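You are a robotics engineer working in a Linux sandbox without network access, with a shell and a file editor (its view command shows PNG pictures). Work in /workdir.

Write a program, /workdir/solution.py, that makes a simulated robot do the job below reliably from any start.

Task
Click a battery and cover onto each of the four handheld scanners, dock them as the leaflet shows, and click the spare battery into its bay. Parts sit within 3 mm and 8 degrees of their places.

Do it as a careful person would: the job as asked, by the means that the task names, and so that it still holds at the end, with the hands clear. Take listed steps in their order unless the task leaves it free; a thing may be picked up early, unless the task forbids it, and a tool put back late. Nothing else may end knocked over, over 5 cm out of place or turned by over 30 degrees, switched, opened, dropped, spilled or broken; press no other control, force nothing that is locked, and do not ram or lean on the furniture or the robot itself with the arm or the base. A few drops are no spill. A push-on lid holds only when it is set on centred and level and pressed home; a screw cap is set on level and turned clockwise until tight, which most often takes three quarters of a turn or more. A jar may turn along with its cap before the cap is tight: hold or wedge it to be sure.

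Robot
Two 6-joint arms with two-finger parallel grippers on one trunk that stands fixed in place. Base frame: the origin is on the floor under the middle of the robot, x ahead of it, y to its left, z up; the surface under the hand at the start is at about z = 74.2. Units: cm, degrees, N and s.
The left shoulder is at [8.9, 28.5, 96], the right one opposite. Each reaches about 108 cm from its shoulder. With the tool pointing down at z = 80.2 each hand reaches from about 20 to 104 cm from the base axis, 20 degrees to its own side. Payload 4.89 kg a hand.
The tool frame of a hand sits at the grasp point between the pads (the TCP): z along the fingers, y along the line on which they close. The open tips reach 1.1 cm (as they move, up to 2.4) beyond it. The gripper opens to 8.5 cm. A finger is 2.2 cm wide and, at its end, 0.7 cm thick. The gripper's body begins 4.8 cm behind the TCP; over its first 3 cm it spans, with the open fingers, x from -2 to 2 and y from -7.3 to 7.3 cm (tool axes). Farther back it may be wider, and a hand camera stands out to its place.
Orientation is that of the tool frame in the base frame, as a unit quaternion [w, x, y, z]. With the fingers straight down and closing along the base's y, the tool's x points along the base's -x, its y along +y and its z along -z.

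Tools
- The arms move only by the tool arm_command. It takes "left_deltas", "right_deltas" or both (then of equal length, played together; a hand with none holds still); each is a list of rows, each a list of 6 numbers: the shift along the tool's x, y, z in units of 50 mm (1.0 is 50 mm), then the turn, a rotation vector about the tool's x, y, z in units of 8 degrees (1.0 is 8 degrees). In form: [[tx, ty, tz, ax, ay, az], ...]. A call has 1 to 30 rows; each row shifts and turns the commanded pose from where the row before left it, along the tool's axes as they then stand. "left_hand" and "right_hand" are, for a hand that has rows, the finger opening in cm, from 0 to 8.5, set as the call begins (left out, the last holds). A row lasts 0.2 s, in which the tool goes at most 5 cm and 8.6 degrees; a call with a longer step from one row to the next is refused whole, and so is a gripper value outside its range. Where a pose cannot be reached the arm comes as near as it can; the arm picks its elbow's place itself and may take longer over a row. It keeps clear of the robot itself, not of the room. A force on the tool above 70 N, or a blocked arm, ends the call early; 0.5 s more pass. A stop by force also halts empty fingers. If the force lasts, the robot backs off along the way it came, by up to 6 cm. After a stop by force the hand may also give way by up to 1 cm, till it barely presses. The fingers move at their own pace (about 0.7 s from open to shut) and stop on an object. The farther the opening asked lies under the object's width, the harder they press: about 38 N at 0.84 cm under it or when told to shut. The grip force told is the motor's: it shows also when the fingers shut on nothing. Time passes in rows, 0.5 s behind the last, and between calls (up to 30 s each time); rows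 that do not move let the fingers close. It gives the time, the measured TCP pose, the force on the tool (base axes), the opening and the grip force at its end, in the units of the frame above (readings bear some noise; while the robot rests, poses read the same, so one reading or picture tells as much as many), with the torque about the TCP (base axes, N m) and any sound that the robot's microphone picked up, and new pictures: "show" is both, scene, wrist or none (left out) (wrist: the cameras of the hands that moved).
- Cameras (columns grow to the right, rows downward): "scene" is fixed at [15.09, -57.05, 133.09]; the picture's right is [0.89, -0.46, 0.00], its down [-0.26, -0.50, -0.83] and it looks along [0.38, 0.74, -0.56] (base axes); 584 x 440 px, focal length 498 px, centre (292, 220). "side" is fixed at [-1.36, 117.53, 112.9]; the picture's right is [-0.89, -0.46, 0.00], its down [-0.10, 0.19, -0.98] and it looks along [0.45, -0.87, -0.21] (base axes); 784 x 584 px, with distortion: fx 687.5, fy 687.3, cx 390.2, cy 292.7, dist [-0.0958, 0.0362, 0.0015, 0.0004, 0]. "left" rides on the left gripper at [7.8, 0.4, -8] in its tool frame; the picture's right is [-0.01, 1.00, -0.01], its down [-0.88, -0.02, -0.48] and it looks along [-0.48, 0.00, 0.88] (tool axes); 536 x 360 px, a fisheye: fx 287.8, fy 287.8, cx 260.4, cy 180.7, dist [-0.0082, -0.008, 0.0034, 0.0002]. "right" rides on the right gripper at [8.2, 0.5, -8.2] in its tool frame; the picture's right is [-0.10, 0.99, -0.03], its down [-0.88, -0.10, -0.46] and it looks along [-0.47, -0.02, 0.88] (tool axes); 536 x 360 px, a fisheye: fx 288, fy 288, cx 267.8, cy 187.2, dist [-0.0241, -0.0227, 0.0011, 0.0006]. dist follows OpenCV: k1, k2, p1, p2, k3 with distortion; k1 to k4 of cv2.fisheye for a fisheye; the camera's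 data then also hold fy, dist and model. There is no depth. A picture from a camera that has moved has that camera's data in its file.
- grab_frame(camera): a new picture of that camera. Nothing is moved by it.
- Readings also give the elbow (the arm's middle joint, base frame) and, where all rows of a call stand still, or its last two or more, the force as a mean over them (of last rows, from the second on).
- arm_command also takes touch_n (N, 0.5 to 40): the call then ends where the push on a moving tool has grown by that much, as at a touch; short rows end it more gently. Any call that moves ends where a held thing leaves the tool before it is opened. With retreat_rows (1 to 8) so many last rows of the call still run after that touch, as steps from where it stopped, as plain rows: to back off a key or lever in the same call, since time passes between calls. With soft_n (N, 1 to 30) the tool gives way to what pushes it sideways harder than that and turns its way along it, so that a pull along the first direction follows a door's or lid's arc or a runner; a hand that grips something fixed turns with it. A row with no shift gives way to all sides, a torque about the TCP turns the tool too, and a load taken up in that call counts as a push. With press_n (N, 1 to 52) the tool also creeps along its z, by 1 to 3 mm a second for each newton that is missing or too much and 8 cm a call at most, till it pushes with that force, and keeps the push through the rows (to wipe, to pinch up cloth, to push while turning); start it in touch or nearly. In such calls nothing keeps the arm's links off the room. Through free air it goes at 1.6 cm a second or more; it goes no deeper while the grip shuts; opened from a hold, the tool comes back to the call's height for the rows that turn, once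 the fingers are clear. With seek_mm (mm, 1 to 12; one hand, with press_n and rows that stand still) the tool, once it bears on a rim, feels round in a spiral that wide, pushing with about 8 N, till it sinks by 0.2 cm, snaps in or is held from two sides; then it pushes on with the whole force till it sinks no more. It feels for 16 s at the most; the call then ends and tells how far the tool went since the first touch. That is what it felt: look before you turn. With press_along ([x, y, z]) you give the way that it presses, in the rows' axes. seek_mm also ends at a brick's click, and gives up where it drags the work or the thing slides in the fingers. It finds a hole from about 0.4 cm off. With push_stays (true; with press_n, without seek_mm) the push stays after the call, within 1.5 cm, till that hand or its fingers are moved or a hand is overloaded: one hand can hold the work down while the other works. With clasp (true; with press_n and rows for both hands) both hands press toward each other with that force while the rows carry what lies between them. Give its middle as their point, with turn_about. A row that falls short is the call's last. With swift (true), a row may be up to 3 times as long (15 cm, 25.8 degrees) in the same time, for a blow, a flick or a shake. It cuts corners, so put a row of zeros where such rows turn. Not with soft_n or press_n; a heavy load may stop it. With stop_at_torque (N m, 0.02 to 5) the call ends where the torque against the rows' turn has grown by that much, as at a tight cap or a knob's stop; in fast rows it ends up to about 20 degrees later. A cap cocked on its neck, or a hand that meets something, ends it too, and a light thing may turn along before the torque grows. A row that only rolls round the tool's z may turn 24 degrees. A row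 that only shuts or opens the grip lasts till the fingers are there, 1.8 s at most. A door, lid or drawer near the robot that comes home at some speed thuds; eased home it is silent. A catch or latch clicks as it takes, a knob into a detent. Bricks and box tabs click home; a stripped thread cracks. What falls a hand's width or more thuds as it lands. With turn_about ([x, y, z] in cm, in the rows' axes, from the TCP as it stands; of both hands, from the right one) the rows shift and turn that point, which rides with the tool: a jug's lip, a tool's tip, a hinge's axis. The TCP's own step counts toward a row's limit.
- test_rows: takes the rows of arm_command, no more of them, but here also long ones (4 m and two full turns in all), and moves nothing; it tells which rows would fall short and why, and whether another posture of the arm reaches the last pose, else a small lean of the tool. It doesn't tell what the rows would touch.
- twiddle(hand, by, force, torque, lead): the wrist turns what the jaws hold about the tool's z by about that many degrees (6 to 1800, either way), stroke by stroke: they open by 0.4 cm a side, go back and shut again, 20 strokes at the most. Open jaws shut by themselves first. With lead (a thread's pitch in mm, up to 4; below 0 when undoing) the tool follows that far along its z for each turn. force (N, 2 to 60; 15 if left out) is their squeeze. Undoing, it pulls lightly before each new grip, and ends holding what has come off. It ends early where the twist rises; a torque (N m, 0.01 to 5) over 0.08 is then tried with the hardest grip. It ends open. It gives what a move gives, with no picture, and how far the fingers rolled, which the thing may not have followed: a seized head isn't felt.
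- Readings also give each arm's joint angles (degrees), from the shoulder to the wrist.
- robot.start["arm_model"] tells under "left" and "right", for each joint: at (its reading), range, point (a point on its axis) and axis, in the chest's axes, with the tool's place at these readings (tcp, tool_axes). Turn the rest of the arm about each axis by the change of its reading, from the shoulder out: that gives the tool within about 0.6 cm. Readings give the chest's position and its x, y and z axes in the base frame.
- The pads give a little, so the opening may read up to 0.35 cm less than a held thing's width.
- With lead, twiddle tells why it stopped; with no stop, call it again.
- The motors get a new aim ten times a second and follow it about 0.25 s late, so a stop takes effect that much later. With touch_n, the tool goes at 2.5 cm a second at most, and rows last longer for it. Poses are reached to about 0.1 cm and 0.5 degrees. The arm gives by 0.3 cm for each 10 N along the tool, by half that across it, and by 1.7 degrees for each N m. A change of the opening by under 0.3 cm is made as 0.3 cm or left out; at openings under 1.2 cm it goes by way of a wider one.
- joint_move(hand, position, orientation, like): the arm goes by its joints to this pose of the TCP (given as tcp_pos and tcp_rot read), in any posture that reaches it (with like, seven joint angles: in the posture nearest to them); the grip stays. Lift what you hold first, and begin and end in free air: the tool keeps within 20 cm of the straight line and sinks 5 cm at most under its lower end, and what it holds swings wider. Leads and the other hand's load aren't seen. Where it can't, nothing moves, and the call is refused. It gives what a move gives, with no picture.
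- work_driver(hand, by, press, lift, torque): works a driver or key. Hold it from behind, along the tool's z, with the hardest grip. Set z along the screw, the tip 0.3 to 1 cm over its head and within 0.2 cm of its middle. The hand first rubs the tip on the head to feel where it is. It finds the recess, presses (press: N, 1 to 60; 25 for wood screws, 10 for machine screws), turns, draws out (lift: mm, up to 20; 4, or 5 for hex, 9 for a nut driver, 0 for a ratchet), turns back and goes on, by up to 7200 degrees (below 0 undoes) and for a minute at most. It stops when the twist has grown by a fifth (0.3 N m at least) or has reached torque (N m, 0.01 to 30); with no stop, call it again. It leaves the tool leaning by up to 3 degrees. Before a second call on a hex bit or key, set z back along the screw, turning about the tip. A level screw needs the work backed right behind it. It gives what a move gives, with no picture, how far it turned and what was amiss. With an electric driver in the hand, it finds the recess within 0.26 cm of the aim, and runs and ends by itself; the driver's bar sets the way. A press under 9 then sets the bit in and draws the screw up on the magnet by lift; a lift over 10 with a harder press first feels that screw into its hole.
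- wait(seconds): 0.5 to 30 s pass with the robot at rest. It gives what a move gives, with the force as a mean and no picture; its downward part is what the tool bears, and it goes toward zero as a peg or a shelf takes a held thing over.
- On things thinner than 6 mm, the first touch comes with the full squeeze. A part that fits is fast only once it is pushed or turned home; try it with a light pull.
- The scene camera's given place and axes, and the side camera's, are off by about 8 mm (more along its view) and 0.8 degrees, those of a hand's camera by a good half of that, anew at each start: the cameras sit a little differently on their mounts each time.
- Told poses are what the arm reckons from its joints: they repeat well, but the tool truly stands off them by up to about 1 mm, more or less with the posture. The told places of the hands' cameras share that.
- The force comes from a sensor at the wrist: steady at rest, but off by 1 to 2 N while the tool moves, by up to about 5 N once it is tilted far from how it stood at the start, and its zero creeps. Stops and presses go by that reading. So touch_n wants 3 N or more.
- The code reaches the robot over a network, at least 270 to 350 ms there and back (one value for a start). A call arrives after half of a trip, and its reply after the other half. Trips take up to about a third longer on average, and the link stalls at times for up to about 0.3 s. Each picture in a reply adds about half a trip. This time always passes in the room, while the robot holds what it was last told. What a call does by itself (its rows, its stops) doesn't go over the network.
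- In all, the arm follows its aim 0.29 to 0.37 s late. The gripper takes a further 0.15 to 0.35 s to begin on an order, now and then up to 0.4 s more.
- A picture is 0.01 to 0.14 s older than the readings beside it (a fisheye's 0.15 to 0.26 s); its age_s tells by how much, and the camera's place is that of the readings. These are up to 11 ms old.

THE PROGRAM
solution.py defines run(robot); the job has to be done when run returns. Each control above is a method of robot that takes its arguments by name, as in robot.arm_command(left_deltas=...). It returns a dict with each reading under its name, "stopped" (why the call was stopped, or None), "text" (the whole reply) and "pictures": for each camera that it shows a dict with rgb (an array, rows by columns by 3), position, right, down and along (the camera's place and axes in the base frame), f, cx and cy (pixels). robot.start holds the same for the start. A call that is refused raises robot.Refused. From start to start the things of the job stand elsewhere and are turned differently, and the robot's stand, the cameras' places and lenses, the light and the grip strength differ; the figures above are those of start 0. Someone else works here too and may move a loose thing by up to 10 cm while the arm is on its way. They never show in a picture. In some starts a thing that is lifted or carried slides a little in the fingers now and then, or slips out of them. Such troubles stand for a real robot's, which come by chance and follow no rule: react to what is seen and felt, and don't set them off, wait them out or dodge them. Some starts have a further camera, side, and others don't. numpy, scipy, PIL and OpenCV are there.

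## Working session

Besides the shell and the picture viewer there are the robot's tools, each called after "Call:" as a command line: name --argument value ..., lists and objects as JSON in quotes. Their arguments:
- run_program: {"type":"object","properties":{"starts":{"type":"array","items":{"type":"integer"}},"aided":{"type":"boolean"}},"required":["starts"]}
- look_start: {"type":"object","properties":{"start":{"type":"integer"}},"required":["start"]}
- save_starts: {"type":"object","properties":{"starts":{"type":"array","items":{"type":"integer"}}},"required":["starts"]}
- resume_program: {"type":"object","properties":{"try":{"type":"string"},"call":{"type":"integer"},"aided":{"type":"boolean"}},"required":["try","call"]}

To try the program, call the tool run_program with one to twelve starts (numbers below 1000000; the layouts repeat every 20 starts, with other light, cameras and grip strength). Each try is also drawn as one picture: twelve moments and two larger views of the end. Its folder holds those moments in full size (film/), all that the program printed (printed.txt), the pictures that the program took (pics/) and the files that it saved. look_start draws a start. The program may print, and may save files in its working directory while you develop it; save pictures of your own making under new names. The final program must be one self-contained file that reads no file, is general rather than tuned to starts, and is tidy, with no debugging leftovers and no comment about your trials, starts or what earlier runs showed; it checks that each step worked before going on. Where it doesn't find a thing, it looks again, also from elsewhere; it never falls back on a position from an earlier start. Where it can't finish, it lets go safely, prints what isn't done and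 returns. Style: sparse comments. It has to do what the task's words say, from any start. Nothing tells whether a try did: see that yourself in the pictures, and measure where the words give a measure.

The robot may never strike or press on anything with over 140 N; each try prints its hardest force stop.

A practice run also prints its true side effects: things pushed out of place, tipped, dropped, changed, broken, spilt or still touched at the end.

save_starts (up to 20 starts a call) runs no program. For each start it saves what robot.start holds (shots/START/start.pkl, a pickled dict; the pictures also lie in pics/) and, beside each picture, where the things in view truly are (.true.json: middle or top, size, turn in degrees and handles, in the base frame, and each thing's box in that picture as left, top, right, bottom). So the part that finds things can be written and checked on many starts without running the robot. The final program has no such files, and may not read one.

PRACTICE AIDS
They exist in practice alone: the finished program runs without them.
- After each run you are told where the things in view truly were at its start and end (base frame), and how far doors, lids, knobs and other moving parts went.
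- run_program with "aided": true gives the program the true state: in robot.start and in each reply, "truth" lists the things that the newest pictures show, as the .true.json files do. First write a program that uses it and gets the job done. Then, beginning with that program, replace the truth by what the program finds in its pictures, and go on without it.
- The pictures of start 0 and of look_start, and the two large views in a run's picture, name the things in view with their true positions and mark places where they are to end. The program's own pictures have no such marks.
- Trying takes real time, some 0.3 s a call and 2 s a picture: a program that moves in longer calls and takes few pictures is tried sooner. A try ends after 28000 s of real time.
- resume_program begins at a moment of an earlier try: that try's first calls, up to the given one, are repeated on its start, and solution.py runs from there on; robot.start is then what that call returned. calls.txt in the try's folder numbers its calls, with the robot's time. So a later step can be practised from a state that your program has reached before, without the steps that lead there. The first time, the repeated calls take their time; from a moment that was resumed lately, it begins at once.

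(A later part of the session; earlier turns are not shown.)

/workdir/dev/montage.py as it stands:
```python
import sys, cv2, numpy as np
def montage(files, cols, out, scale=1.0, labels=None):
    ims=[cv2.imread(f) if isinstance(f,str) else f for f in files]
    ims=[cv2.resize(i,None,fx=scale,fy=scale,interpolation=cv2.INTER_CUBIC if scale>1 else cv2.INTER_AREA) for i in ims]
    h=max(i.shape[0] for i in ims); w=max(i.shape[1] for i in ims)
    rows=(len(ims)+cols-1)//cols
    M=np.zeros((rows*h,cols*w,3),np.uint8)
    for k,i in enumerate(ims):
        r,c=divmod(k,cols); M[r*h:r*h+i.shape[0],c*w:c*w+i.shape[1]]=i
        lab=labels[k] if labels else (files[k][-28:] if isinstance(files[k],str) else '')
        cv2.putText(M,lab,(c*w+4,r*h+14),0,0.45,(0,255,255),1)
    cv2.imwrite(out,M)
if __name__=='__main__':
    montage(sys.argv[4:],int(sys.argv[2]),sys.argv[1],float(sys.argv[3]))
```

```bash
cd /workdir/dev; cat src/3_scene.py src/4_arm.py
```

```text
# ---------------------------------------------------------------- the bench and what is on it

BENCH_GUESS = 74.2
LEAFLET_WIDTH = 42.0


class Thing:
    def __init__(self, shape, pose):
        self.shape, self.pose = shape, pose
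        self.pocket = None
        self.held = self.lost = self.pressed = False


def against_bench(colour, bench_colour):
    """Brightness, blueness and redness of colours, relative to the bench's own."""
    red, green, blue = np.moveaxis(np.log(colour / bench_colour + 0.08), -1, 0)
    return colour @ BRIGHT / (bench_colour @ BRIGHT), blue - (red + green) / 2, red - green


class Ground:
    """A map of the bench top: where it is bare, and what else stands on it."""

    SCALE, RADIUS = 2, 64

    def __init__(self, views, scene):
        self.z = scene.bench
        self.grid = level_grid(scene.dock.pose[:2, 3], self.RADIUS, self.SCALE, self.z)
        placed = scene.placed()
        gap = Solids(placed).distance(self.grid.reshape(-1, 3) + 0.5 * UP).reshape(self.grid.shape[:2])
        near_dock = (abs(apply(inv(scene.dock.pose), self.grid))[..., :2] < (28, 12)).all(-1)
        bare, known, low = (np.zeros(gap.shape, bool) for _ in range(3))
        for view in views:
            colour, seen = view.colours(self.grid, placed)
            if (seen & near_dock).sum() < 200:
                continue
            reference = np.median(colour[seen & near_dock], 0)
            bright, blue, red = against_bench(cv2.GaussianBlur(colour, (0, 0), 0.8), reference)
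            bare |= seen & (np.hypot(blue, red) < 0.07) & (bright > 0.35)
            known |= seen
            steep = unit(view.pose[:3, 3] - self.grid)[..., 2] > 0.8
            low |= view.colours(self.grid)[1] & steep & (against_bench(colour, reference)[2] > 0.4)
        self.bare = self.opened(bare, 1.0)
        self.front = self.front_edge()
        depth = apply(inv(self.front), self.grid)[..., 1]
        self.leaflet = self.find_leaflet(np.where(self.bare, 1, -1) * known)
        local = apply(inv(self.leaflet), self.grid)
        leaflet = (abs(local[..., 0]) < LEAFLET_WIDTH / 2 + 1) & (local[..., 1] > -1)
        foreign = ~self.bare & (gap > np.where(known, 0.8, 3.0)) & (depth > 1) & ~leaflet
        tall = self.opened(foreign, 7.5)
        low = self.opened(foreign, 3.6) | low & (gap > 0.4) & (depth > 0) & ~leaflet
        self.clutter = [(self.distance_to(tall), 8.5), (self.distance_to(low), 1.3)]
        self.room = self.distance_to(tall | low | leaflet | (depth < 0))
        self.fixtures = [
            (self.leaflet @ frame(roll=-30), [(np.array([0, 1, 15.0]), np.array([21.5, 1, 15.3]))]),
            (self.leaflet, [(np.array([0, 15, z / 2]), np.array([21.5, 15 - 0.6 * z, z / 2])) for z in (7, 14, 21)]),
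            (self.front, [(np.array([0, np.percentile(depth[self.bare], 99.8) + 12, 0]), np.array([200, 10, 200]))])]

    def opened(self, mask, width):
        size = int(width * self.SCALE) // 2 * 2 + 1
        disc = cv2.getStructuringElement(cv2.MORPH_ELLIPSE, (size, size))
        return cv2.morphologyEx(mask.astype(np.uint8), cv2.MORPH_OPEN, disc) > 0

    def distance_to(self, mask):
        outside, inside = (cv2.distanceTransform(m.astype(np.uint8), cv2.DIST_L2, 5) for m in (~mask, mask))
        return np.clip(outside - inside, -100, 100) / self.SCALE - 0.5 / self.SCALE

    def at(self, layer, points):
        index = np.rint((np.asarray(points)[..., :2] - self.grid[0, 0, :2]) * self.SCALE).astype(int)
        index = np.clip(index, 0, len(self.grid) - 1)
        return layer[index[..., 1], index[..., 0]]

    def front_edge(self):
        """A frame on the bench's near edge, with y pointing across the bench."""
        points = self.grid[self.opened(self.bare, 2.5)]
        best = []
        for yaw in np.arange(-130, -49.0):
            local = apply(frame(yaw=-yaw), points)
            edge = np.percentile(local[:, 1], 0.2)
            spread = np.unique(np.rint(local[abs(local[:, 1] - edge) < 0.8, 0]))
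            best.append((len(spread), yaw, edge))
        _, yaw, edge = max(best)
        return frame(z=self.z, yaw=yaw) @ frame(y=edge - 0.5)

    def find_leaflet(self, evidence):
        """The leaflet's foot: a wide patch that is not bench, with bench before and beside it."""
        s, middle, best = self.SCALE, len(self.grid) // 2, []
        template = np.ones((11 * s + 1, int((LEAFLET_WIDTH + 6) * s) + 1), np.float32)
        template[3 * s:, 3 * s:-3 * s] = -0.6
        for yaw in heading(self.front) + np.arange(-30, 31, 1.5):
            warp = cv2.getRotationMatrix2D((middle, middle), yaw, 1)
            turned = cv2.warpAffine(evidence.astype(np.float32), warp, evidence.shape)
            _, merit, _, (u, v) = cv2.minMaxLoc(cv2.matchTemplate(turned, template, cv2.TM_CCORR))
            best.append((merit, yaw, (u + template.shape[1] // 2 - middle) / s, (v - 0.5 - middle) / s + 3))
        _, yaw, x, y = max(best)
        return frame(*self.grid[middle, middle], yaw) @ frame(x, y)

    def distance(self, points):
        heights = points[:, 2] - self.z
        return np.min([np.maximum(self.at(layer, points), heights - top) for layer, top in self.clutter], 0)


class Scene:
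    def __init__(self):
        self.things, self.ground = [], None

    @property
    def dock(self):
        return self.all(DOCK)[0]

    @property
    def bench(self):
        return self.dock.pose[2, 3] if self.all(DOCK) else BENCH_GUESS

    def all(self, kind):
        return [t for t in self.things if t.shape.kind is kind]

    def placed(self, *without):
        return [(t.pose, t.shape.blocks) for t in self.things if not t.lost and t not in without]

    def blockers(self, thing=None, shape=None, pose=None):
        """All that may stand between a camera and a thing of this shape and pose, its own attachments included."""
        own = [(pose, shape.core)] if shape else []
        return self.placed(thing) + own + (self.ground.fixtures[:2] if self.ground else [])

    def has_room(self, shape, pose, *without):
        inner = apply(pose, [(x, y, 0.5) for x in (-0.3, 0, 0.3) for y in (-0.3, 0, 0.3)] * shape.size)
        if self.ground and self.ground.at(self.ground.room, pose[:3, 3]) < -1.5 - 2 * (shape is COVER):
            return False
        others = self.placed(*without)
        return not others or Solids(others).distance(inner).min() > 0

    def darkness(self, view, pose):
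        """How fully this is a dark thing with bench round it (0 to 1), and no print, tape or shadow."""
        free = self.ground.grid[::4, ::4][self.ground.bare[::4, ::4]]
        free = free[view.frames(free)]
        free = free[~view.solids(self.blockers()).hide(view.pose[:3, 3], free)]
        if len(free) < 20:
            return 0.0
        reference = np.median(view.sample(view.project(free)[None])[0], 0)
        angles = np.linspace(0, 2 * np.pi, 48, endpoint=False)
        ring = np.column_stack([np.cos(angles), np.sin(angles), 0 * angles])
        ring /= abs(ring).max(1, keepdims=True)
        points = np.stack([ring * (2.1, 3.1, 0) + 1.7 * UP, ring * (3.9, 4.9, 0) + 0.8 * UP])
        bright, blue, red = against_bench(view.sample(view.project(apply(pose, points))), reference)
        benchlike = (np.hypot(blue[1], red[1]) < 0.11) & (bright[1] > 0.4)
        if benchlike.mean() < 0.25:
            return 0.0
        around = np.median(bright[1][benchlike])
        return np.mean(bright[0] < min(0.7 * around, (around + np.median(bright[0])) / 2)) ** 3

    def search(self, views, shape, centre=None, radius=48, thing=None):
        """Poses, best first, at which the views show a shape where no other thing is known to be."""
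        found = []
        for view in views:
            middle = view.pose[:2, 3] if centre is None else centre
            for likeness, rough in spot(view, shape, self.bench, middle, radius):
                if not self.has_room(shape, rough, thing):
                    continue
                for yaw in (0,) if shape.symmetric else (0, 180):
                    turned = rough @ frame(yaw=yaw)
                    placed = self.blockers(thing, shape, turned)
                    pose, support, shown = fit([view], shape, turned, placed=placed)
                    if support < 0.5 or shown < 0.55:
                        continue
                    if shape is COVER:
                        pose, support, _ = fit(views, shape, pose, slack=(0.3, 2), placed=placed)
                        support *= self.darkness(view, pose)
                    if support > 0.4:
                        found.append((support * (likeness * shown) ** 0.5, pose))
        return sorted(found, key=lambda f: -f[0])

    def discover(self, views, shape):
        for merit, pose in self.search(views, shape):
            if len(self.all(shape)) < WANTED[shape] and self.has_room(shape, pose):
                self.things.append(Thing(shape, pose))

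    def put(self, thing, pose):
        thing.pose, thing.lost = pose, False
        for scanner in self.things:
            if scanner.pocket is not None:
                scanner.pose = self.dock.pose @ DOCKED[scanner.pocket]

    def confirm(self, thing, views):
        """Refit a thing near its known place; False if the views do not show it there."""
        placed = self.blockers(thing, thing.shape, thing.pose)
        pose, support, shown = fit(views, thing.shape, thing.pose, slack=(0.7, 5), placed=placed)
        if support > 0.6 and shown > 0.1:
            self.put(thing, pose)
            return True
        return False

    def find(self, thing, views, radius=None):
        """Search for a thing round its last place, or everywhere."""
        where = (thing.pose[:2, 3], radius) if radius else ()
        for merit, pose in self.search(views, thing.shape, *where, thing=thing)[:1]:
            if merit > 0.45:
                self.put(thing, pose)
                return True
        return False


# ---------------------------------------------------------------- the arms

STILL = [[0.0] * 6] * 3
FLOOR = 5.2  # a hand that stays this far over the bench clears all that lies on it


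class Grip:
    """A way to hold a thing: the tool's pose in the thing's frame, and the fingers' play before they shut."""

    def __init__(self, tool, width, play, cost=0.0):
        self.tool, self.width, self.play, self.cost = tool, width, play, cost
        self.opening = min(width + play, 8.5)
        self.free = (1, 2, 3) if abs(tool[0, 1]) > 0.7 else (0, 2, 4)
        self.lean = np.degrees(np.arccos(min(abs(tool[2, 2]), 1.0)))
        self.by_end = abs(tool[1, 2]) > 0.8


def top_grips(shape, yaws, shifts):
    grips = []
    for yaw, shift, lean, play in itertools.product(yaws, shifts, (0, 12, -12, 28, -28), (1.8, 0.9)):
        width = shape.size[0 if yaw % 180 else 1]
        tips = frame(0, shift, 0.35 + 1.1 * abs(np.sin(np.radians(lean))), yaw) @ DOWN @ frame(pitch=lean)
        cost = (lean / 10) ** 2 + 0.3 * abs(shift) + 0.7 * (play < 1) + 1.5 * (yaw % 180 == 0)
        grips.append(Grip(tips @ frame(z=-tip_depth(width)), width, play, cost))
    return sorted(grips, key=lambda grip: grip.cost)


GRIPS = {BATTERY: top_grips(BATTERY, (90, -90, 0, 180), (0,)), COVER: top_grips(COVER, (90, -90, 0, 180), (0,)),
         SCANNER: top_grips(SCANNER, (90, -90), (0, -2.2, 1.6))}
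END_GRIPS = [Grip(frame(0, 5.8, 0.93, roll=90) @ frame(yaw=-90, pitch=-lean) @ frame(z=-0.4, yaw=yaw), 5.6, 1.0,
                  abs(lean - 12) / 12 + yaw / 60) for yaw in (0, 180) for lean in (12, 0, 26, -14)]


def outline(opening, shape=None, grip=None):
    """Balls (x, y, z, radius) in the tool frame that make up a gripper, its camera and what it holds."""
    tip, inner = tip_depth(opening), opening / 2
    balls = [(x, s * (inner + t * (0.7 + 0.5 * h)), tip - h, 0) for s, t, h, x in itertools.product(
        (-1, 1), (0, 1), (0, 0.7, 1.5, 2.3, 3.1, 4), (-1.1, -0.4, 0.4, 1.1))]
    span = max(4.4, inner + 1.2)
    balls += [(0, y, z, 2) for y in np.linspace(-span, span, 7) for z in (-6.4, -8.5)]
    balls += [(0, 0, z, 4.2) for z in (-11.5, -15, -18.5)] + [(8.3, 0, -8.5, 2.8), (5, 0, -11, 2)]
    for centre, half in shape.blocks if shape else ():
        points = centre + half * list(itertools.product((-1, 0, 1), np.linspace(-1, 1, 7), (-1, 1)))
        balls += [(*p, 0) for p in apply(inv(grip.tool), points)]
    return np.array(balls)


class Space:
    """What a hand has to keep clear of."""

    def __init__(self, scene, *without, extra=(), balls=None, floor=-1.0):
        self.ground, self.floor, self.balls = scene.ground, scene.bench + floor, balls
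        placed = scene.placed(*without, *(t for t in scene.things if t.held)) + list(extra)
        self.solids = Solids(placed + self.ground.fixtures) if self.ground else None

    def clearance(self, balls):
        """The least clearance of each set of balls."""
        points, radii = balls[..., :3].reshape(-1, 3), balls[..., 3].ravel()
        gap = points[:, 2] - self.floor - 1.5 * (radii > 0)
        if self.ground:
            gap = np.minimum(gap, np.minimum(self.solids.distance(points), self.ground.distance(points)))
        if self.balls is not None:
            gap = np.minimum(gap, (cdist(points, self.balls[:, :3]) - self.balls[:, 3]).min(1))
        return (gap - radii).reshape(balls.shape[:-1]).min(-1)


class Hand:
    """One arm: where it reaches, how it moves, and what it holds."""

    def __init__(self, robot, name):
        self.robot, self.name, self.side = robot, name, 1 if name == "left" else -1
        self.base = np.add(robot.start["chest position"], robot.start["arm_model"][name]["point"][0])
        self.park = frame(42, 55 * self.side, 108) @ DOWN
        self.mount_error = np.zeros(6)
        self.load = self.grip = None
        self.clicked = False
        self.read(robot.start)
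        self.camera = inv(self.pose) @ camera_pose(robot.start["pictures"][name])

    def read(self, reply):
        w, x, y, z = reply[self.name + "_tcp_rot"]
        self.pose = frame(*reply[self.name + "_tcp_pos"])
        self.pose[:3, :3] = Rotation.from_quat([x, y, z, w]).as_matrix()
        self.opening = reply[self.name + "_opening"]
        self.force = np.array(reply.get(self.name + "_mean force", reply[self.name + "_wrist_force"]))
        self.clicked = self.clicked or "snap" in str(reply.get("heard"))
        if self.load:
            self.load.pose = self.pose @ inv(self.grip.tool)

    def hold(self, thing, grip):
        self.load, self.grip, thing.held = thing, grip, True
        thing.pose = self.pose @ inv(grip.tool)

    def forget_load(self):
        self.load.held = False
        self.load = self.grip = None

    def wrist(self, position, axis):
        """The wrist's three joints behind a tool, the tool's x at zero roll, and the normal of the arm's plane."""
        last = position - 24.2 * axis
        dx, dy, _ = np.moveaxis(last - self.base, -1, 0)
        azimuth = np.arctan2(dy, dx) + self.side * np.arcsin(np.minimum(13.4 / np.hypot(dx, dy), 1))
        normal = np.stack([np.sin(azimuth), -np.cos(azimuth), 0 * azimuth], -1)
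        link = unit(np.cross(normal, axis))
        return np.stack([last - 10 * link - 12.7 * self.side * normal, last - 10 * link, last], -2), -link, normal

    def roll(self, poses):
        rest = self.wrist(poses[..., :3, 3], poses[..., :3, 2])[1]
        return np.arctan2(-(rest * poses[..., :3, 1]).sum(-1), (rest * poses[..., :3, 0]).sum(-1))

    def leeway(self, poses):
        """How far (about cm) poses lie within the arm's reach; below zero they lie outside."""
        joints, _, normal = self.wrist(poses[..., :3, 3], poses[..., :3, 2])
        stretch = norm(joints[..., 0, :] - self.base, axis=-1)
        aligned = abs((normal * poses[..., :3, 2]).sum(-1))
        turn = np.degrees(abs(self.roll(poses)))
        return np.min([81.3 - stretch, stretch - 24, (174 - turn) / 6, (0.95 - aligned) * 30], 0)

    def balls(self, poses, local):
        """The balls of an outline and of the wrist, at each of the poses."""
        points = np.einsum("pij,nj->pni", poses[:, :3, :3], local[:, :3]) + poses[:, None, :3, 3]
        points = np.concatenate([points, self.wrist(poses[:, :3, 3], poses[:, :3, 2])[0]], 1)
        return np.dstack([points, np.broadcast_to(np.r_[local[:, 3], 6.5, 6.5, 6.5], points.shape[:2])])

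    def outline(self, opening=None):
        return outline(max(self.opening, opening or 0), self.load and self.load.shape, self.grip)

    def line(self, a, b, step):
        """Poses from a (left out) to b, at most `step` cm apart, that keep the last joint within its range."""
        first, last = self.roll(a), self.roll(b)
        turn = np.degrees(abs(last - first) + norm(a[:3, 2] - b[:3, 2]))
        count = int(max(apart(a, b) / step, turn / 7.5)) + 1
        while True:
            t = np.linspace(0, 1, count + 1)[:, None]
            poses = np.tile(np.eye(4), (count + 1, 1, 1))
            position, axis = a[:3, 3] * (1 - t) + b[:3, 3] * t, unit(a[:3, 2] * (1 - t) + b[:3, 2] * t)
            rest, roll = self.wrist(position, axis)[1], first * (1 - t) + last * t
            x = rest * np.cos(roll) + np.cross(axis, rest) * np.sin(roll)
            poses[:, :3] = np.stack([x, np.cross(axis, x), axis, position], -1)
            cosines = ((poses[1:, :3, :3] * poses[:-1, :3, :3]).sum((1, 2)) - 1) / 2
            if cosines.min() > np.cos(np.radians(8.3)) or count > 200:
                return list(poses[1:])
            count += 1 + count // 8

    def raised(self, pose, z):
        pose = frame(z=max(z - pose[2, 3], 0)) @ pose
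        inward = frame(*1.5 * unit((self.base - pose[:3, 3]) * (1, 1, 0)))
        for _ in range(12):
            if self.leeway(pose) < 0.8:
                pose = inward @ pose
        return pose

    def route(self, goal, space, opening=None):
        """The corners of the shortest of a few plain ways to a pose that keeps clear of everything."""
        start, local = self.pose, self.outline(opening)
        heights = space.floor + np.array([12, 20, 29])
        exits = [[]] + [[self.raised(start, z)] for z in heights] + [[start @ frame(z=-10)]]
        entries = [[]] + [[self.raised(goal, z)] for z in heights]
        entries += [[frame(10 * np.cos(a), 10 * np.sin(a), 1) @ goal] for a in np.arange(8) * np.pi / 4]
        home = [frame(48, 25 * self.side, heights[-1] + 2) @ DOWN]
        ways = [[start, *a, *via, *b, goal] for via in ([], home) for a in exits for b in entries]
        ends = space.clearance(self.balls(np.array([start, goal]), local)) - 0.15
        best = (-1.0, None)
        for way in sorted(ways, key=lambda w: sum(apart(a, b) + 2 for a, b in zip(w, w[1:]))):
            poses = np.array([p for a, b in zip(way, way[1:]) for p in self.line(a, b, 2.0)])
            if self.leeway(poses).min() < min(self.leeway(start), 0.0):
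                continue
            gone = norm(poses[:, None, :3, 3] - [start[:3, 3], goal[:3, 3]], axis=-1)
            wanted = np.minimum((ends + 0.1 * gone).min(1), 1.6)
            spare = (space.clearance(self.balls(poses, local)) - wanted).min()
            if spare >= 0:
                return way[1:]
            best = max(best, (spare, way[1:]), key=lambda b: b[0])
        if best[1] is None:
            raise Trouble(f"the {self.name} hand finds no clear way")
        return best[1]

    def send(self, rows, **how):
        """Play rows; tells whether a touch ended them. A blow or the loss of the load is a Trouble."""
        for k in range(0, len(rows), 30):
            reply = self.robot.arm_command(**{self.name + "_deltas": rows[k:k + 30]}, **how)
            self.read(reply)
            if self.load and self.opening < self.grip.width - 0.6:
                thing = self.load
                self.forget_load()
                thing.lost = True
                raise Trouble(f"the {thing.shape.name} slipped out of the {self.name} hand")
            if reply["stopped"]:
                if "touch_n" in how and "as much as was asked" in reply["stopped"]:
                    return True
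                raise Trouble(reply["stopped"])
        return False

    def move(self, *corners, opening=None, step=4.0, touch=None):
        """Go through poses in straight lines, halting briefly at each."""
        if self.leeway(corners[-1]) < min(self.leeway(self.pose), 0.0):
            raise Trouble(f"out of the {self.name} arm's reach")
        poses = [self.pose]
        for corner in corners:
            poses += self.line(poses[-1], corner, step) + [corner]
        rows = [[*map(float, np.r_[(inv(a) @ b)[:3, 3] / 5, turn_between(a, b) / 8])] for a, b in zip(poses, poses[1:])]
        how = {} if opening is None else {self.name + "_hand": float(opening)}
        return self.send(rows, **how, **({"touch_n": touch} if touch else {}))

    def fingers(self, opening):
        self.send(STILL, **{self.name + "_hand": float(opening)})

    def nudge(self, shift):
        self.send([[*map(float, shift @ self.pose[:3, :3] / 15), 0.0, 0.0, 0.0]] * 3 + STILL)

    def push(self, lowest):
        """From a touch, press down ever harder until a click, giving way to side forces; then ease off."""
        rest, aim = self.force, self.pose[:3, 3].copy()
        for _ in range(9):
            felt = self.force - rest
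            more = min(13, 61 - norm(felt))
            if self.clicked or more < 3 or self.pose[2, 3] < lowest:
                break
            shift = np.r_[0.024 * felt[:2], -0.036 * more]
            aim += shift
            self.nudge(shift)
        self.nudge(self.pose[:3, 3] - aim)

    def look(self):
        picture = self.robot.grab_frame(camera=self.name)["pictures"][self.name]
        self.pose = camera_pose(picture) @ inv(self.camera)
        if self.load:
            self.load.pose = self.pose @ inv(self.grip.tool)
        return View(picture, self, self.pose, self.opening)
```

```bash
cd /workdir/dev; cat src/5_job.py
```

```text
# ---------------------------------------------------------------- the job

STANDOFF = 6.0
HOVER = 3.8
NEVER = 1e3
FLIPS = (frame(), frame(yaw=180))
FITTED = {SCANNER: LOADED, LOADED: COVERED, DOCK: STOCKED}
TAKES = {SCANNER: BATTERY, LOADED: COVER, DOCK: BATTERY}


def lifted(pose, by):
    return frame(z=by) @ pose


def bay(target):
    return target.pose @ (SPARE_BAY if target.shape is DOCK else SCANNER_BAY)


def cheapest(options):
    """The option with the least cost, which is its first entry."""
    return min(options, key=lambda option: option[0])


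def vantage(point, distance, yaw, pitch, loaded=False):
    """The tool pose from which its camera sees a point past the fingers and what they hold."""
    off_axis = np.radians(8 if loaded else 22)
    behind = frame(distance * np.sin(off_axis) - 8, 0, 8 - distance * np.cos(off_axis))
    return frame(*point, yaw) @ DOWN @ frame(pitch=pitch) @ behind


class Job:
    def __init__(self, robot):
        self.hands = [Hand(robot, "left"), Hand(robot, "right")]
        self.middle = np.mean([hand.pose[1, 3] for hand in self.hands])
        self.scene = Scene()
        self.surveyed = False
        self.rounds = 0

    # getting about

    def other(self, hand):
        return self.hands[hand is self.hands[0]]

    def airspace(self, hand):
        other = self.other(hand)
        return Space(self.scene, balls=other.balls(other.pose[None], other.outline())[0], floor=FLOOR - 1.6)

    def travel(self, hand, goal, opening=None, alone=True):
        other = self.other(hand)
        if alone and apart(other.pose, other.park) > 2:
            self.travel(other, other.park, alone=False)
        hand.move(*hand.route(goal, self.airspace(hand), opening), opening=opening)

    def strain(self, hand, poses, local, space, margin=0.0):
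        """The cost of working at some poses: it grows near the end of the reach and near other things."""
        poses = np.array(poses)
        leeway = hand.leeway(poses).min()
        if leeway < 0.7:
            return NEVER
        clearance = space.clearance(hand.balls(poses, local)).min() - margin
        return NEVER if clearance < -0.2 else max(0, 3 - leeway) + 8 * max(0, 0.7 - clearance)

    def back_off(self):
        for hand in self.hands:
            if self.airspace(hand).clearance(hand.balls(hand.pose[None], hand.outline()))[0] < 0.5:
                away = lifted(hand.pose, 5) if hand.load else hand.pose @ frame(z=-STANDOFF)
                hand.move(hand.raised(away, 0))

    # looking

    def glance(self, point, distance, angles, hands=None):
        """A view of a point, from the first of the (turn, pitch) angles that a hand can take."""
        hands = hands or [hand for hand in self.hands if hand.load] or self.hands
        space = Space(self.scene, floor=FLOOR - 1.6)
        for (turn, pitch), hand in itertools.product(angles, sorted(hands, key=lambda h: norm(point - h.base))):
            bearing = np.degrees(np.arctan2(*(point - hand.base)[1::-1])) + 12 * hand.side
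            pose = vantage(point, distance, bearing + turn, pitch, hand.load)
            if self.strain(hand, [pose], hand.outline(), space, margin=1.5) < NEVER:
                self.travel(hand, pose)
                return [hand.look()]
        return []

    def inspect(self, point, distance, turn=0):
        return self.glance(point, distance, [(turn + t, p) for p in (15, 0, -15) for t in (0, 70, -70, 140)])

    def overview(self):
        """Pictures of the whole bench, each time from somewhere else."""
        x, spread = ((70, 0), (60, 7), (76, -6))[self.rounds % 3]
        self.rounds += 1
        views = []
        for hand in self.hands:
            for y in (35 + spread, 13 + spread):
                pose = vantage((x, self.middle + hand.side * y, self.scene.bench), 43.3, 90 * hand.side, 15)
                self.travel(hand, hand.raised(pose, 0))
                views.append(hand.look())
        return views

    def survey(self):
        """Find all the things, map the bench and calibrate the hands' cameras."""
        scene, views = self.scene, []
        scene.things, scene.ground = [], None
        for _ in range(3):
            views += self.overview()
            for shape in (DOCK, SCANNER, BATTERY):
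                scene.discover(views[-4:], shape)
            if all(len(scene.all(shape)) == WANTED[shape] for shape in (DOCK, SCANNER, BATTERY)):
                break
        else:
            raise Trouble("the dock, four scanners and five batteries are not all in sight")
        scene.ground = Ground(views, scene)
        centre, close = np.median([t.pose[:3, 3] for t in scene.all(SCANNER)], 0), []
        for hand in self.hands[::-1]:
            for turn, pitch in ((0, 25), (-100, 0), (100, 0), (0, -15)):
                angles = [(turn * share, pitch - less) for share in (1, 0.7) for less in (0, 10, 20)]
                close += self.glance(centre + (3, 8 * hand.side, 0), 29, angles, [hand])
        calibrate(views + close, scene.things)
        for _ in range(3):
            scene.ground = Ground(views, scene)
            self.find_covers(views[-4:])
            if len(scene.all(COVER)) == WANTED[COVER]:
                scene.ground, self.surveyed = Ground(views, scene), True
                return
            views += self.overview()
        raise Trouble("not all four covers are in sight")

    def find_covers(self, views):
        """Covers are as dark as tape, crate and shadows, so a doubtful one gets a closer look."""
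        scene, tried = self.scene, []
        for merit, pose in scene.search(views, COVER):
            if len(scene.all(COVER)) == WANTED[COVER]:
                break
            if not scene.has_room(COVER, pose) or any(apart(pose, other) < 3 for other in tried):
                continue
            tried.append(pose)
            if merit < 0.75:
                found = scene.search(self.inspect(pose[:3, 3], 21), COVER, pose[:2, 3], 8)
                merit, pose = found[0] if found else (0, None)
            if merit > 0.5:
                scene.things.append(Thing(COVER, pose))

    def locate(self, thing, view):
        """Refit a thing that is about to be touched; tells how far it is from where it was thought to be."""
        before = thing.pose
        if not self.scene.confirm(thing, [view]) and not self.scene.find(thing, [view], 16):
            thing.lost = True
            raise Trouble(f"a {thing.shape.name} is no longer in its place")
        return apart(before, thing.pose) + norm(turn_between(before, thing.pose)) / 8

    def hunt(self, thing):
        """Look for a lost thing round its last place, then all over the bench."""
        point = np.r_[thing.pose[:2, 3], self.scene.bench]
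        for distance, turn in ((32, 0), (38, 80), (38, -80)):
            if self.scene.find(thing, self.inspect(point, distance, turn), 20):
                return
        views = self.overview()
        for other in self.scene.things:
            if not (other.lost or other.held or other.pocket is not None):
                self.scene.confirm(other, views)
        if not self.scene.find(thing, views):
            raise Trouble(f"a {thing.shape.name} is nowhere to be seen")

    def check_grip(self, hand, view):
        """See how the load really sits in the fingers."""
        thing, grip = hand.load, hand.grip
        placed = self.scene.blockers(thing, thing.shape, thing.pose)
        near, far = (fit([view], thing.shape, thing.pose, grip.free, slack, placed) for slack in ((0.4, 4), (1.5, 20)))
        pose, support, _ = far if far[1] > near[1] + 0.04 else near
        if support < 0.55:
            raise Trouble(f"cannot make out how the {thing.shape.name} sits in the {hand.name} hand")
        if grip.by_end:
            pose = fit([view], thing.shape, pose, (0, 1, 2, 3, 5), (0.1, 1), placed)[0]
        hand.hold(thing, Grip(inv(pose) @ hand.pose, grip.width, grip.play))

    # weighing the ways to do a step

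    def pick_costs(self, thing, extra=()):
        space = Space(self.scene, thing, extra=extra)
        costs = {}
        for hand, grip in itertools.product(self.hands, GRIPS[thing.shape.kind]):
            tool = thing.pose @ grip.tool
            poses = [tool, tool @ frame(z=-STANDOFF), lifted(tool, STANDOFF)]
            costs[hand, grip] = (grip.cost + self.strain(hand, poses, outline(grip.opening), space)
                                 + 0.02 * apart(tool, hand.park))
        return costs

    def seat_cost(self, hand, shape, grip, seat, space):
        tool = seat @ grip.tool
        return self.strain(hand, [tool, lifted(tool, HOVER + 0.5)], outline(grip.width + 1, shape, grip), space)

    def bay_cost(self, hand, shape, grip, target, space):
        return cheapest((self.seat_cost(hand, shape, grip, bay(target) @ flip, space), flip) for flip in FLIPS)

    def ghosts(self):
        """The scanners as they will stand in the dock."""
        return [(self.scene.dock.pose @ seat, COVERED.blocks) for seat in DOCKED]

    def pairings(self, kind, targets):
        """For each target a part, with the hand and grip for it, such that the whole costs least."""
        parts, table = self.scene.all(kind), {}
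        picks = {(part, late): self.pick_costs(part, self.ghosts() if late else ())
                 for part in parts for late in {target.shape is DOCK for target in targets}}
        for target in targets:
            late = target.shape is DOCK
            space = Space(self.scene, target, extra=self.ghosts() if late else ())
            seats = {(hand, grip): self.bay_cost(hand, kind, grip, target, space)[0]
                     for hand, grip in itertools.product(self.hands, GRIPS[kind])}
            for part in parts:
                cost, hand, grip = cheapest((picks[part, late][way] + seats[way], *way) for way in seats)
                cost = min(cost, NEVER) + 0.03 * apart(part.pose, target.pose)
                awkward = target if min(seats.values()) >= NEVER else part
                table[part, target] = (cost, part, target, hand, grip, awkward)
        rows, columns = linear_sum_assignment([[table[part, target][0] for target in targets] for part in parts])
        return [table[parts[row], targets[column]] for row, column in zip(rows, columns)]

    def pocket_costs(self, hand, grips):
        """For each free pocket, the cheapest of the grips with which the hand docks a scanner there."""
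        scene = self.scene
        space, taken = Space(scene, scene.dock), {thing.pocket for thing in scene.things}
        return {k: cheapest((grip.cost + self.seat_cost(hand, COVERED, grip, scene.dock.pose @ seat, space), grip)
                            for grip in grips) for k, seat in enumerate(DOCKED) if k not in taken}

    def meeting(self, giver, grip, end_grip):
        """The cost and the pose of a scanner in the air where one hand can pass it to the other."""
        taker, scene = self.other(giver), self.scene
        a, b = grip.tool[:3, 2], end_grip.tool[:3, 2]
        basis = np.eye(4)
        basis[:3, :3] = unit(a - b), np.cross(unit(a + b), unit(a - b)), unit(a + b)
        along = apply(inv(scene.ground.front), scene.dock.pose[:3, 3])[0]
        space, options = Space(scene, floor=FLOOR - 1.6), []
        held, empty = outline(grip.width, COVERED, grip), outline(8)
        for aside, depth, height, swing in itertools.product((0, -12, 12, -24, 24), (15, 10), (11.5, 16), (0, -20, 20)):
            point = apply(scene.ground.front, (along + aside, depth, height))
            pose = frame(*point, swing - 90 * giver.side, roll=180) @ basis
            give, take = pose @ grip.tool, pose @ end_grip.tool
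            cost = abs(aside) / 12 + (15 - depth) / 3 + (height - 11.5) / 2 + abs(swing) / 20
            cost += self.strain(giver, [give, give @ frame(z=-8)], held, space, margin=1.0)
            cost += self.strain(taker, [take, take @ frame(z=-8)], empty, space, margin=1.0)
            options.append((cost, pose))
            if cost < 0.5:
                break
        return cheapest(options)

    # the steps

    def close_on(self, hand, thing, grip):
        """From the standoff, slide the open fingers round a thing and shut them."""
        tool = thing.pose @ grip.tool
        standoff = tool @ frame(z=-STANDOFF)
        hand.move(standoff)
        if not hand.move(tool, touch=6):
            hand.fingers(0)
            if abs(hand.opening - grip.width) < 0.4:
                return
            hand.fingers(grip.opening)
        hand.move(standoff)
        raise Trouble(f"the {hand.name} hand missed the {thing.shape.name}")

    def pick(self, hand, thing, grip):
        self.travel(hand, thing.pose @ grip.tool @ frame(z=-STANDOFF), grip.opening)
        if self.locate(thing, hand.look()) > 1.2:
            return
        self.close_on(hand, thing, grip)
        hand.hold(thing, grip)
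        thing.pressed = False
        hand.move(lifted(hand.pose, STANDOFF), step=2.0)

    def let_go(self, hand, rise):
        opening = hand.grip.width + 1
        hand.forget_load()
        hand.fingers(min(opening, 8.5))
        hand.move(lifted(hand.pose, rise), step=2.0)

    def set_down(self, hand):
        """Lay the load on a free spot of the bench that both arms reach well."""
        scene, thing, grip = self.scene, hand.load, hand.grip
        ground, space = scene.ground, Space(scene)
        points = ground.grid[::3, ::3].reshape(-1, 3)
        points = points[ground.at(ground.room, points) > 4]
        points = points[space.solids.distance(points) > 3.5]
        reach = np.max([norm(points - h.base, axis=1) for h in self.hands], 0)
        size = thing.shape.size
        rim = np.array(list(itertools.product((-0.5, 0, 0.5), np.linspace(-0.5, 0.5, 7), (0.3,)))) * size
        options = []
        for k, yaw in itertools.product(np.argsort(reach)[:500], range(0, 360, 30)):
            pose = frame(*points[k], yaw)
            around = apply(pose, rim)
            room = min(space.solids.distance(around).min(), ground.at(ground.room, around).min())
            if room > 1.5 and len(options) < 300:
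                cost = self.seat_cost(hand, thing.shape, grip, pose, space)
                if cost < NEVER:
                    options.append((cost + 0.15 * max(reach[k], 78) + 2 * max(0, 3.5 - room), pose))
        if not options:
            raise Trouble(f"no free spot for the {thing.shape.name}")
        pose = cheapest(options)[1]
        self.travel(hand, lifted(pose @ grip.tool, STANDOFF))
        hand.move(lifted(pose @ grip.tool, -0.6), touch=5)
        self.let_go(hand, STANDOFF)
        thing.pose = pose

    def relocate(self, thing):
        cost, (hand, grip) = cheapest((cost, way) for way, cost in self.pick_costs(thing).items())
        if cost >= NEVER:
            raise Trouble(f"no hand can take a {thing.shape.name} where it lies")
        self.pick(hand, thing, grip)
        if hand.load:
            self.set_down(hand)

    def fetch(self, kind, targets):
        """Pick up the part for one of the targets."""
        spare = [self.scene.dock] if kind is BATTERY and self.scene.dock not in targets else []
        cost, part, target, hand, grip, awkward = cheapest(
            pairing for pairing in self.pairings(kind, targets + spare) if pairing[2] in targets)
        if cost >= NEVER:
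            return self.relocate(awkward)
        self.pick(hand, part, grip)
        if hand.load:
            self.insert(hand, [target])

    def insert(self, hand, targets):
        """Click the part in the hand into the bay of one of the targets."""
        scene, part = self.scene, hand.load
        cost, flip, target = cheapest((*self.bay_cost(hand, part.shape, hand.grip, t, Space(scene, t)), t)
                                      for t in targets)
        if cost >= NEVER:
            return self.set_down(hand)
        self.travel(hand, lifted(bay(target) @ flip @ hand.grip.tool, HOVER))
        view, grip = hand.look(), hand.grip
        self.check_grip(hand, view)
        if self.locate(target, view) > 1.2 or apart(grip.tool, hand.grip.tool) > 1:
            return
        tool = bay(target) @ flip @ hand.grip.tool
        hand.clicked = False
        hand.move(lifted(tool, 1.9 if part.shape is COVER else 1.0), step=1.0, touch=6)
        if hand.move(lifted(tool, -0.6), step=0.3, touch=6) and hand.pose[2, 3] < tool[2, 3] + 0.6:
            hand.push(tool[2, 3] - 0.25)
        if not hand.clicked and abs(hand.pose[2, 3] - tool[2, 3] + 0.1) > 0.35:
            hand.move(lifted(tool, HOVER), step=1.0)
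            target.lost = True
            raise Trouble(f"the {part.shape.name} does not go into its bay")
        self.let_go(hand, HOVER)
        part.pose = bay(target)
        self.conclude(hand, part, target)

    def conclude(self, hand, part, target):
        """Book a part that has clicked, and see that it sits in its place."""
        if hand.clicked:
            self.scene.things.remove(part)
            target.shape = FITTED[target.shape]
        view = hand.look()
        self.locate(target, view)
        if not hand.clicked:
            self.locate(part, view)

    def press_home(self, part, target):
        """Press on a part that lies loose in its bay with shut fingers."""
        space, top = Space(self.scene, part, target), lifted(part.pose, part.shape.size[2])
        options = []
        for hand, yaw, lean in itertools.product(self.hands, range(0, 360, 45), (0, 15, -15)):
            tool = top @ frame(yaw=yaw) @ DOWN @ frame(pitch=lean) @ frame(z=-tip_depth(0))
            cost = self.strain(hand, [tool, lifted(tool, HOVER)], outline(0), space)
            options.append((cost + abs(lean) / 4 + 0.02 * apart(tool, hand.pose), hand, tool))
        cost, hand, tool = cheapest(options)
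        part.pressed = True
        if cost >= NEVER:
            return
        self.travel(hand, lifted(tool, HOVER), 0.0)
        hand.clicked = False
        if hand.move(lifted(tool, -0.6), step=0.4, touch=6):
            hand.push(tool[2, 3] - 0.5)
        hand.move(lifted(tool, HOVER + 2), step=2.0, opening=8.0)
        self.conclude(hand, part, target)

    def fetch_scanner(self, scanners):
        """Pick up the scanner that is hardest to get at once others stand in the dock, and pass it on."""
        pockets = {hand: self.pocket_costs(self.other(hand), END_GRIPS) for hand in self.hands}
        free, table = list(pockets[self.hands[0]]), {}
        for scanner in scanners:
            picks = self.pick_costs(scanner)
            for k in free:
                cost, *way = cheapest((cost + pockets[hand][k][0], hand, grip) for (hand, grip), cost in picks.items())
                table[scanner, k] = (min(cost, NEVER), scanner, k, *way)
        rows, columns = linear_sum_assignment([[table[scanner, k][0] for k in free] for scanner in scanners])
        plans = [table[scanners[row], free[column]] for row, column in zip(rows, columns)]

        def urgency(plan):
            later = self.pick_costs(plan[1], self.ghosts())[plan[3], plan[4]]
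            return later - self.pick_costs(plan[1])[plan[3], plan[4]] > 2

        cost, scanner, k, hand, grip = min(plans, key=lambda plan: (not urgency(plan), plan[0]))
        if cost >= NEVER:
            return self.relocate(scanner)
        self.pick(hand, scanner, grip)
        if hand.load:
            self.pass_on(hand, k)

    def pass_on(self, giver, pocket=None):
        """The other hand takes the scanner by its top end, and docks it."""
        taker, scanner = self.other(giver), giver.load
        pockets = self.pocket_costs(taker, END_GRIPS)
        cost, end_grip = pockets.get(pocket) or cheapest(pockets.values())
        strain, pose = self.meeting(giver, giver.grip, end_grip)
        if cost + strain >= NEVER:
            return self.set_down(giver)
        self.travel(giver, pose @ giver.grip.tool)
        self.travel(taker, scanner.pose @ end_grip.tool @ frame(z=-8), 8.0, alone=False)
        self.check_grip(giver, giver.look())
        self.close_on(taker, scanner, end_grip)
        giver.forget_load()
        taker.hold(scanner, end_grip)
        giver.fingers(8.0)
        giver.move(giver.pose @ frame(z=-8))
        self.dock(taker, pocket)

    def dock(self, hand, pocket=None):
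        scene, scanner = self.scene, hand.load
        pockets = self.pocket_costs(hand, [hand.grip])
        if pocket is None or pockets[pocket][0] >= NEVER:
            pocket = min(pockets, key=lambda k: pockets[k][0])
        self.travel(hand, lifted(scene.dock.pose @ DOCKED[pocket] @ hand.grip.tool, HOVER + 0.5))
        view, grip = hand.look(), hand.grip
        self.check_grip(hand, view)
        if self.locate(scene.dock, view) > 1.2 or norm(turn_between(grip.tool, hand.grip.tool)) > 4:
            return
        tool = scene.dock.pose @ DOCKED[pocket] @ hand.grip.tool
        # With its foot against the pocket's back wall, a scanner does not tip back under the battery's weight.
        foot = scene.dock.pose @ POCKETS[pocket]
        snug = foot @ frame(y=0.28, roll=2) @ inv(foot) @ tool
        hand.move(lifted(tool, 3.6), step=1.0)
        if not hand.move(lifted(tool, 0.5), step=0.5, touch=8):
            hand.move(lifted(snug, 0.5))
            hand.move(lifted(snug, -0.8), step=0.3, touch=8)
        if hand.pose[2, 3] - tool[2, 3] > 0.6:
            hand.move(lifted(tool, HOVER + 0.5), step=1.0)
            raise Trouble("the scanner did not go down into its pocket")
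        self.let_go(hand, STANDOFF)
        scanner.pocket = pocket
        scene.put(scene.dock, scene.dock.pose)

    def step(self):
        """Do the next thing; True when nothing is left."""
        scene = self.scene
        if not self.surveyed:
            return self.survey()
        for thing in scene.things:
            if thing.lost:
                return self.hunt(thing)
        lying = [t for t in scene.all(SCANNER) if t.pocket is None]
        hand = next((hand for hand in self.hands if hand.load), None)
        for shape in (SCANNER, LOADED, COVERED, DOCK):
            targets = [t for t in lying + [scene.dock] if t.shape is shape]
            if not targets:
                continue
            if hand and hand.load.shape is TAKES.get(shape):
                return self.insert(hand, targets)
            if hand and hand.load.shape is shape is COVERED:
                return self.dock(hand) if hand.grip.by_end else self.pass_on(hand)
            if hand:
                return self.set_down(hand)
            for part, target in itertools.product(scene.all(TAKES.get(shape)), targets):
                if apart(part.pose, bay(target)) < 0.4 and askew(part.pose, target.pose) < 6 and not part.pressed:
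                    return self.press_home(part, target)
            if shape is not COVERED:
                return self.fetch(TAKES[shape], targets)
            cost, spare, *_ = self.pairings(BATTERY, [scene.dock])[0]
            return self.relocate(spare) if cost >= NEVER else self.fetch_scanner(targets)
        return True

    def work(self):
        setbacks = 0
        for _ in range(120):
            try:
                if setbacks:
                    self.back_off()
                if self.step():
                    return True
            except Trouble as trouble:
                print(trouble)
                setbacks += 1
                if setbacks > 12:
                    break
        return False

    def withdraw(self):
        for hand in self.hands:
            self.travel(hand, hand.park, alone=False)


def run(robot):
    job = Job(robot)
    print("done" if job.work() else "not done")
    job.withdraw()
```

```bash
cd /workdir/dev; cat debug.py off.py sv.py; ls ../runs/014_start5 ../runs/014_start1 | head -50; ls ../shots | tr '\n' ' '; ls ../shots/5 ../shots/5/pics ../start0/pics
```

```text
# ---- development instrumentation (not part of the final program)
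import pickle, time, traceback
_log = open('log.txt', 'w'); _print = print
def print(*a):
    _print(*a, file=_log, flush=True)
    if not str(a[0]).startswith((' ', '[')): _print(*a)
np.set_printoptions(precision=2, suppress=True, linewidth=200)
_S = dict(n=0, truth=None, job=None, clock=0)
_N = {'charging dock': DOCK, 'handheld scanner': SCANNER, 'scanner battery': BATTERY, 'battery cover': COVER}
_SH = dict(BATTERY=BATTERY, COVER=COVER, SCANNER=SCANNER, DOCK=DOCK, LOADED=LOADED, COVERED=COVERED, STOCKED=STOCKED)
def _name(sh): return next((k for k, v in globals().items() if v is sh and k.isupper()), sh.name)
def _p(t): return f"{_name(t.shape)}({t.pose[0,3]:.1f},{t.pose[1,3]:.1f},{heading(t.pose):.0f})"
def _a(x):
    if isinstance(x, Thing): return _p(x)
    if isinstance(x, Hand): return x.name
    if isinstance(x, Shape): return _name(x)
    if isinstance(x, Grip): return f"grip(w{x.width},p{x.play},lean{x.lean:.0f},c{x.cost:.1f})"
    if isinstance(x, list): return '[' + ' '.join(map(_a, x)) + ']'
    return str(x) if isinstance(x, (int, float)) else '.'
def _err(t):
    c = apply(t.pose, (0, 0, {DOCK: 2.1, BATTERY: .65, COVER: .83, SCANNER: 1.1}[t.shape.kind]))
    T = [u for u in _S['truth'] or [] if _N.get(u['name']) is t.shape.kind]
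    if not T: return ''
    u = min(T, key=lambda u: norm(c - u['centre'])); m = 180 if t.shape.symmetric else 360
    return f"err {c - u['centre']} yaw {(heading(t.pose) - u['yaw'] + m / 2) % m - m / 2:.1f} tilt {u.get('tilt')}"
class _Robot:
    def __init__(s, r): s.r = r; s.start = r.start; s.calls = 0
    def __getattr__(s, k):
        f = getattr(s.r, k)
        def g(**kw):
            o = f(**kw); s.calls += 1
            if o.get('truth'): _S['truth'] = o['truth']
            if 'clock' in o: _S['clock'] = o['clock']
            if k == 'grab_frame': _S['pic'] = o['pictures'][kw['camera']]
            elif kw.get('touch_n') and (o['stopped'] or o.get('heard')) or o['stopped'] or o.get('heard', 'snap') != 'snap':
                h = 'left' if 'left_deltas' in kw else 'right'
                print(f"      #{s.calls} touch_n={kw.get('touch_n')} z={o[h+'_tcp_pos'][2]} F={o[h+'_wrist_force']} op={o[h+'_opening']} heard={o.get('heard')}", '' if 'as much as was asked' in str(o['stopped']) else o['stopped'])
            return o
        return g
def _wrap(cls, name, after=None):
    f = getattr(cls, name)
    def g(self, *a, **k):
        if not after: print(f"[{_S['clock']:.0f}s #{_S['r'].calls}] {name}", *map(_a, a))
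        r = f(self, *a, **k)
        if after: after(self, r, *a)
        return r
    setattr(cls, name, g)
for _n in 'survey hunt pick set_down relocate insert pass_on dock press_home overview inspect flip_over settle'.split():
    if hasattr(Job, _n): _wrap(Job, _n)
def _look(h, v):
    _S['n'] += 1; j = _S['job']; v.number = _S['n']
    d = dict(_S['pic']); d.update(tcp=h.pose, opening=h.opening, hand=h.name, truth=_S['truth'], mount=h.mount_error, call=_S['r'].calls,
        things=[(_name(t.shape), t.pose, t.held, t.lost, t.pocket) for t in j.scene.things], grip=h.grip and h.grip.tool)
    pickle.dump(d, open(f"v{_S['n']:03d}.pkl", 'wb'))
    if j.scene.ground and j.scene.ground is not _S.get('g'):
        _S['g'] = j.scene.ground; pickle.dump(j.scene.ground.__dict__, open('ground.pkl', 'wb'))
_wrap(Hand, 'look', _look)
_wrap(Hand, 'nudge', lambda h, r, *a: print(f"      #{_S['r'].calls} nudge", h.pose[:3, 3], h.force, h.clicked))
_fit = fit
def fit(*a, **k):
    r = _fit(*a, **k); _S['fit0'] = _S.get('fit'); _S['fit'] = r[1:]; return r
def _conf(s, r, t, v): print(f"    v{_S['n']} confirm {_p(t)} {r} sup {_S['fit'][0]:.2f} shown {_S['fit'][1]:.2f}", _err(t))
_wrap(Scene, 'confirm', _conf)
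_wrap(Scene, 'find', lambda s, r, t, *a: print(f"    v{_S['n']} FIND {_p(t)} {r}", _err(t)))
_wrap(Scene, 'search', lambda s, r, v, sh, *a: a and print(f"    v{_S['n']} search {_name(sh)}", [(round(float(m), 2), *p[:2, 3].round(1).tolist(), round(heading(p))) for m, p in r[:3]]))
_cg = Job.check_grip
def _check(self, h, v, *a):
    g = h.grip
    try: return _cg(self, h, v, *a)
    finally:
        if h.load:
            d = g.tool @ inv(h.grip.tool)
            print(f"    v{_S['n']} grip {_name(h.load.shape)} shift {d[:3,3]} turn {turn_between(np.eye(4), d)} sup {_S['fit0'][0]:.2f}/{_S['fit'][0]:.2f} shown {_S['fit'][1]:.2f}", _err(h.load) if h.load.shape.kind is not SCANNER else '')
Job.check_grip = _check
_init = Job.__init__
def _ji(self, r): _S['job'] = self; _init(self, r)
Job.__init__ = _ji
_run = run
def run(robot):
    _S['r'] = r = _Robot(robot); r.Refused = robot.Refused; t = time.process_time()
    try: _run(r)
    except Exception: print(traceback.format_exc())
    print('tilts', [(t['centre'], t['tilt']) for t in _S['truth'] or [] if t['name'] == 'handheld scanner'])
    print('cpu', round(time.process_time() - t), 'calls', r.calls, 'pics', _S['n'], 'clock', _S['clock'])
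import sys,glob,pickle,json,re,types,time
sys.path.insert(0,'/workdir/dev')
src=''.join(open(f).read() for f in sorted(glob.glob('/workdir/dev/src/*.py')))
exec(compile(src,'/workdir/tmp/all.py','exec')); open('/workdir/tmp/all.py','w').write(src)
from montage import montage
np.set_printoptions(precision=2,suppress=True,linewidth=200)
NAMES={'charging dock':DOCK,'handheld scanner':SCANNER,'scanner battery':BATTERY,'battery cover':COVER}
class FakeHand:
    def __init__(s,n): s.name=n; s.mount_error=np.zeros(6)
def survey_set(s):
    d=sorted(glob.glob(f'/workdir/runs/0??_start{s}'))
    d=[x for x in d if glob.glob(x+'/r6.pkl')][0]
    H={'l':FakeHand('left'),'r':FakeHand('right')}; V={}; T=[]
    for h in 'lr':
        for i in range(7):
            p=pickle.load(open(f'{d}/{h}{i}.pkl','rb')); V[h+str(i)]=View(p,H[h],p['tcp'],p['opening'])
            for t in p['truth']:
                if t['name'] in NAMES and not any(np.hypot(*(np.array(t['centre'][:2])-o['centre'][:2]))<1 for o in T): T.append(t)
    bench=np.mean([t['centre'][2]-{DOCK:2.1,SCANNER:1.1,BATTERY:0.65,COVER:0.83}[NAMES[t['name']]] for t in T])
    return V,[(NAMES[t['name']],frame(*t['centre'][:2],bench,t['yaw'])) for t in T],bench,H
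def yaw_err(a,b,shape):
    m=180 if shape.symmetric else 360
    return (heading(a)-heading(b)+m/2)%m-m/2
def draw(view,items,k=2,placed=(),gain=1.0):
    im=cv2.resize(np.clip(view.image[...,::-1]*gain,0,255).astype(np.uint8),None,fx=k,fy=k,interpolation=cv2.INTER_CUBIC)
    for shape,pose in items:
        e=Edges(view,shape,pose,view.solids(placed),0)
        if e.shown==0: continue
        o=e.offsets(2)
        for uv,d in zip(e.uv,o):
            c=(0,0,255) if not np.isfinite(d) else (0,255,0) if abs(d)<0.8+0.03*e.scale else (255,0,255)
            cv2.circle(im,tuple(np.rint(((uv+0.5)*k-0.5)*16).astype(int)),16,c,-1,cv2.LINE_AA,4)
    return im
def loadv(run,n):
    d=pickle.load(open(glob.glob(f'/workdir/runs/{run}/v{n:03d}.pkl')[0],'rb'))
    h=FakeHand(d['hand']); h.mount_error=d['mount']
    v=View(d,h,d['tcp'],d['opening']); sc=Scene()
    for nm,pose,held,lost,pocket in d['things']:
        t=Thing(globals().get(nm) or {x.name:x for x in WANTED}[nm],pose); t.held,t.lost,t.pocket=held,lost,pocket; sc.things.append(t)
    g=glob.glob(f'/workdir/runs/{run}/ground.pkl')
    if g: sc.ground=Ground.__new__(Ground); sc.ground.__dict__.update(pickle.load(open(g[0],'rb')))
    v.truth=d['truth']; v.d=d
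    return v,sc
from off import *
# sv.py run cols scale gain marks n n n
run,cols,k,gain,marks=sys.argv[1],int(sys.argv[2]),float(sys.argv[3]),float(sys.argv[4]),int(sys.argv[5]); ims=[]
for a in sys.argv[6:]:
    r,n=(a.split(':') if ':' in a else (run,a))
    v,sc=loadv(r,int(n))
    ims.append(draw(v,[(t.shape,t.pose) for t in sc.things if not t.lost] if marks else [],k=k,placed=sc.placed() if sc.things else (),gain=gain))
montage(ims,cols,'../tmp/m1.png',1,sys.argv[6:])
../runs/014_start1:
calls.txt
film.png
ground.pkl
log.txt
printed.txt
solution.py
v001.pkl
v002.pkl
v003.pkl
v004.pkl
v005.pkl
v006.pkl
v007.pkl
v008.pkl
v009.pkl
v010.pkl
v011.pkl
v012.pkl
v013.pkl
v014.pkl
v015.pkl
v016.pkl
v017.pkl
v018.pkl
v019.pkl
v020.pkl
v021.pkl
v022.pkl
v023.pkl
v024.pkl
v025.pkl
v026.pkl
v027.pkl
v028.pkl
v029.pkl
v030.pkl
v031.pkl
v032.pkl
v033.pkl
v034.pkl
v035.pkl
v036.pkl
v037.pkl
v038.pkl
v039.pkl
v040.pkl
v041.pkl
v042.pkl
v043.pkl
0 1 10 1001 1009 11 12 13 14 15 16 17 18 19 2 20 21 22 23 24 25 26 27 28 29 3 4 40 41 42 43 49 5 6 60 61 69 7 8 9 ../shots/5:
pics
start.pkl

../shots/5/pics:
000_left.json
000_left.png
000_left.true.json
000_right.json
000_right.png
000_right.true.json
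000_scene.json
000_scene.png
000_scene.true.json
000_side.json
000_side.png
000_side.true.json

../start0/pics:
000_left.json
000_left.png
000_right.json
000_right.png
000_scene.json
000_scene.png
000_side.json
000_side.png
```

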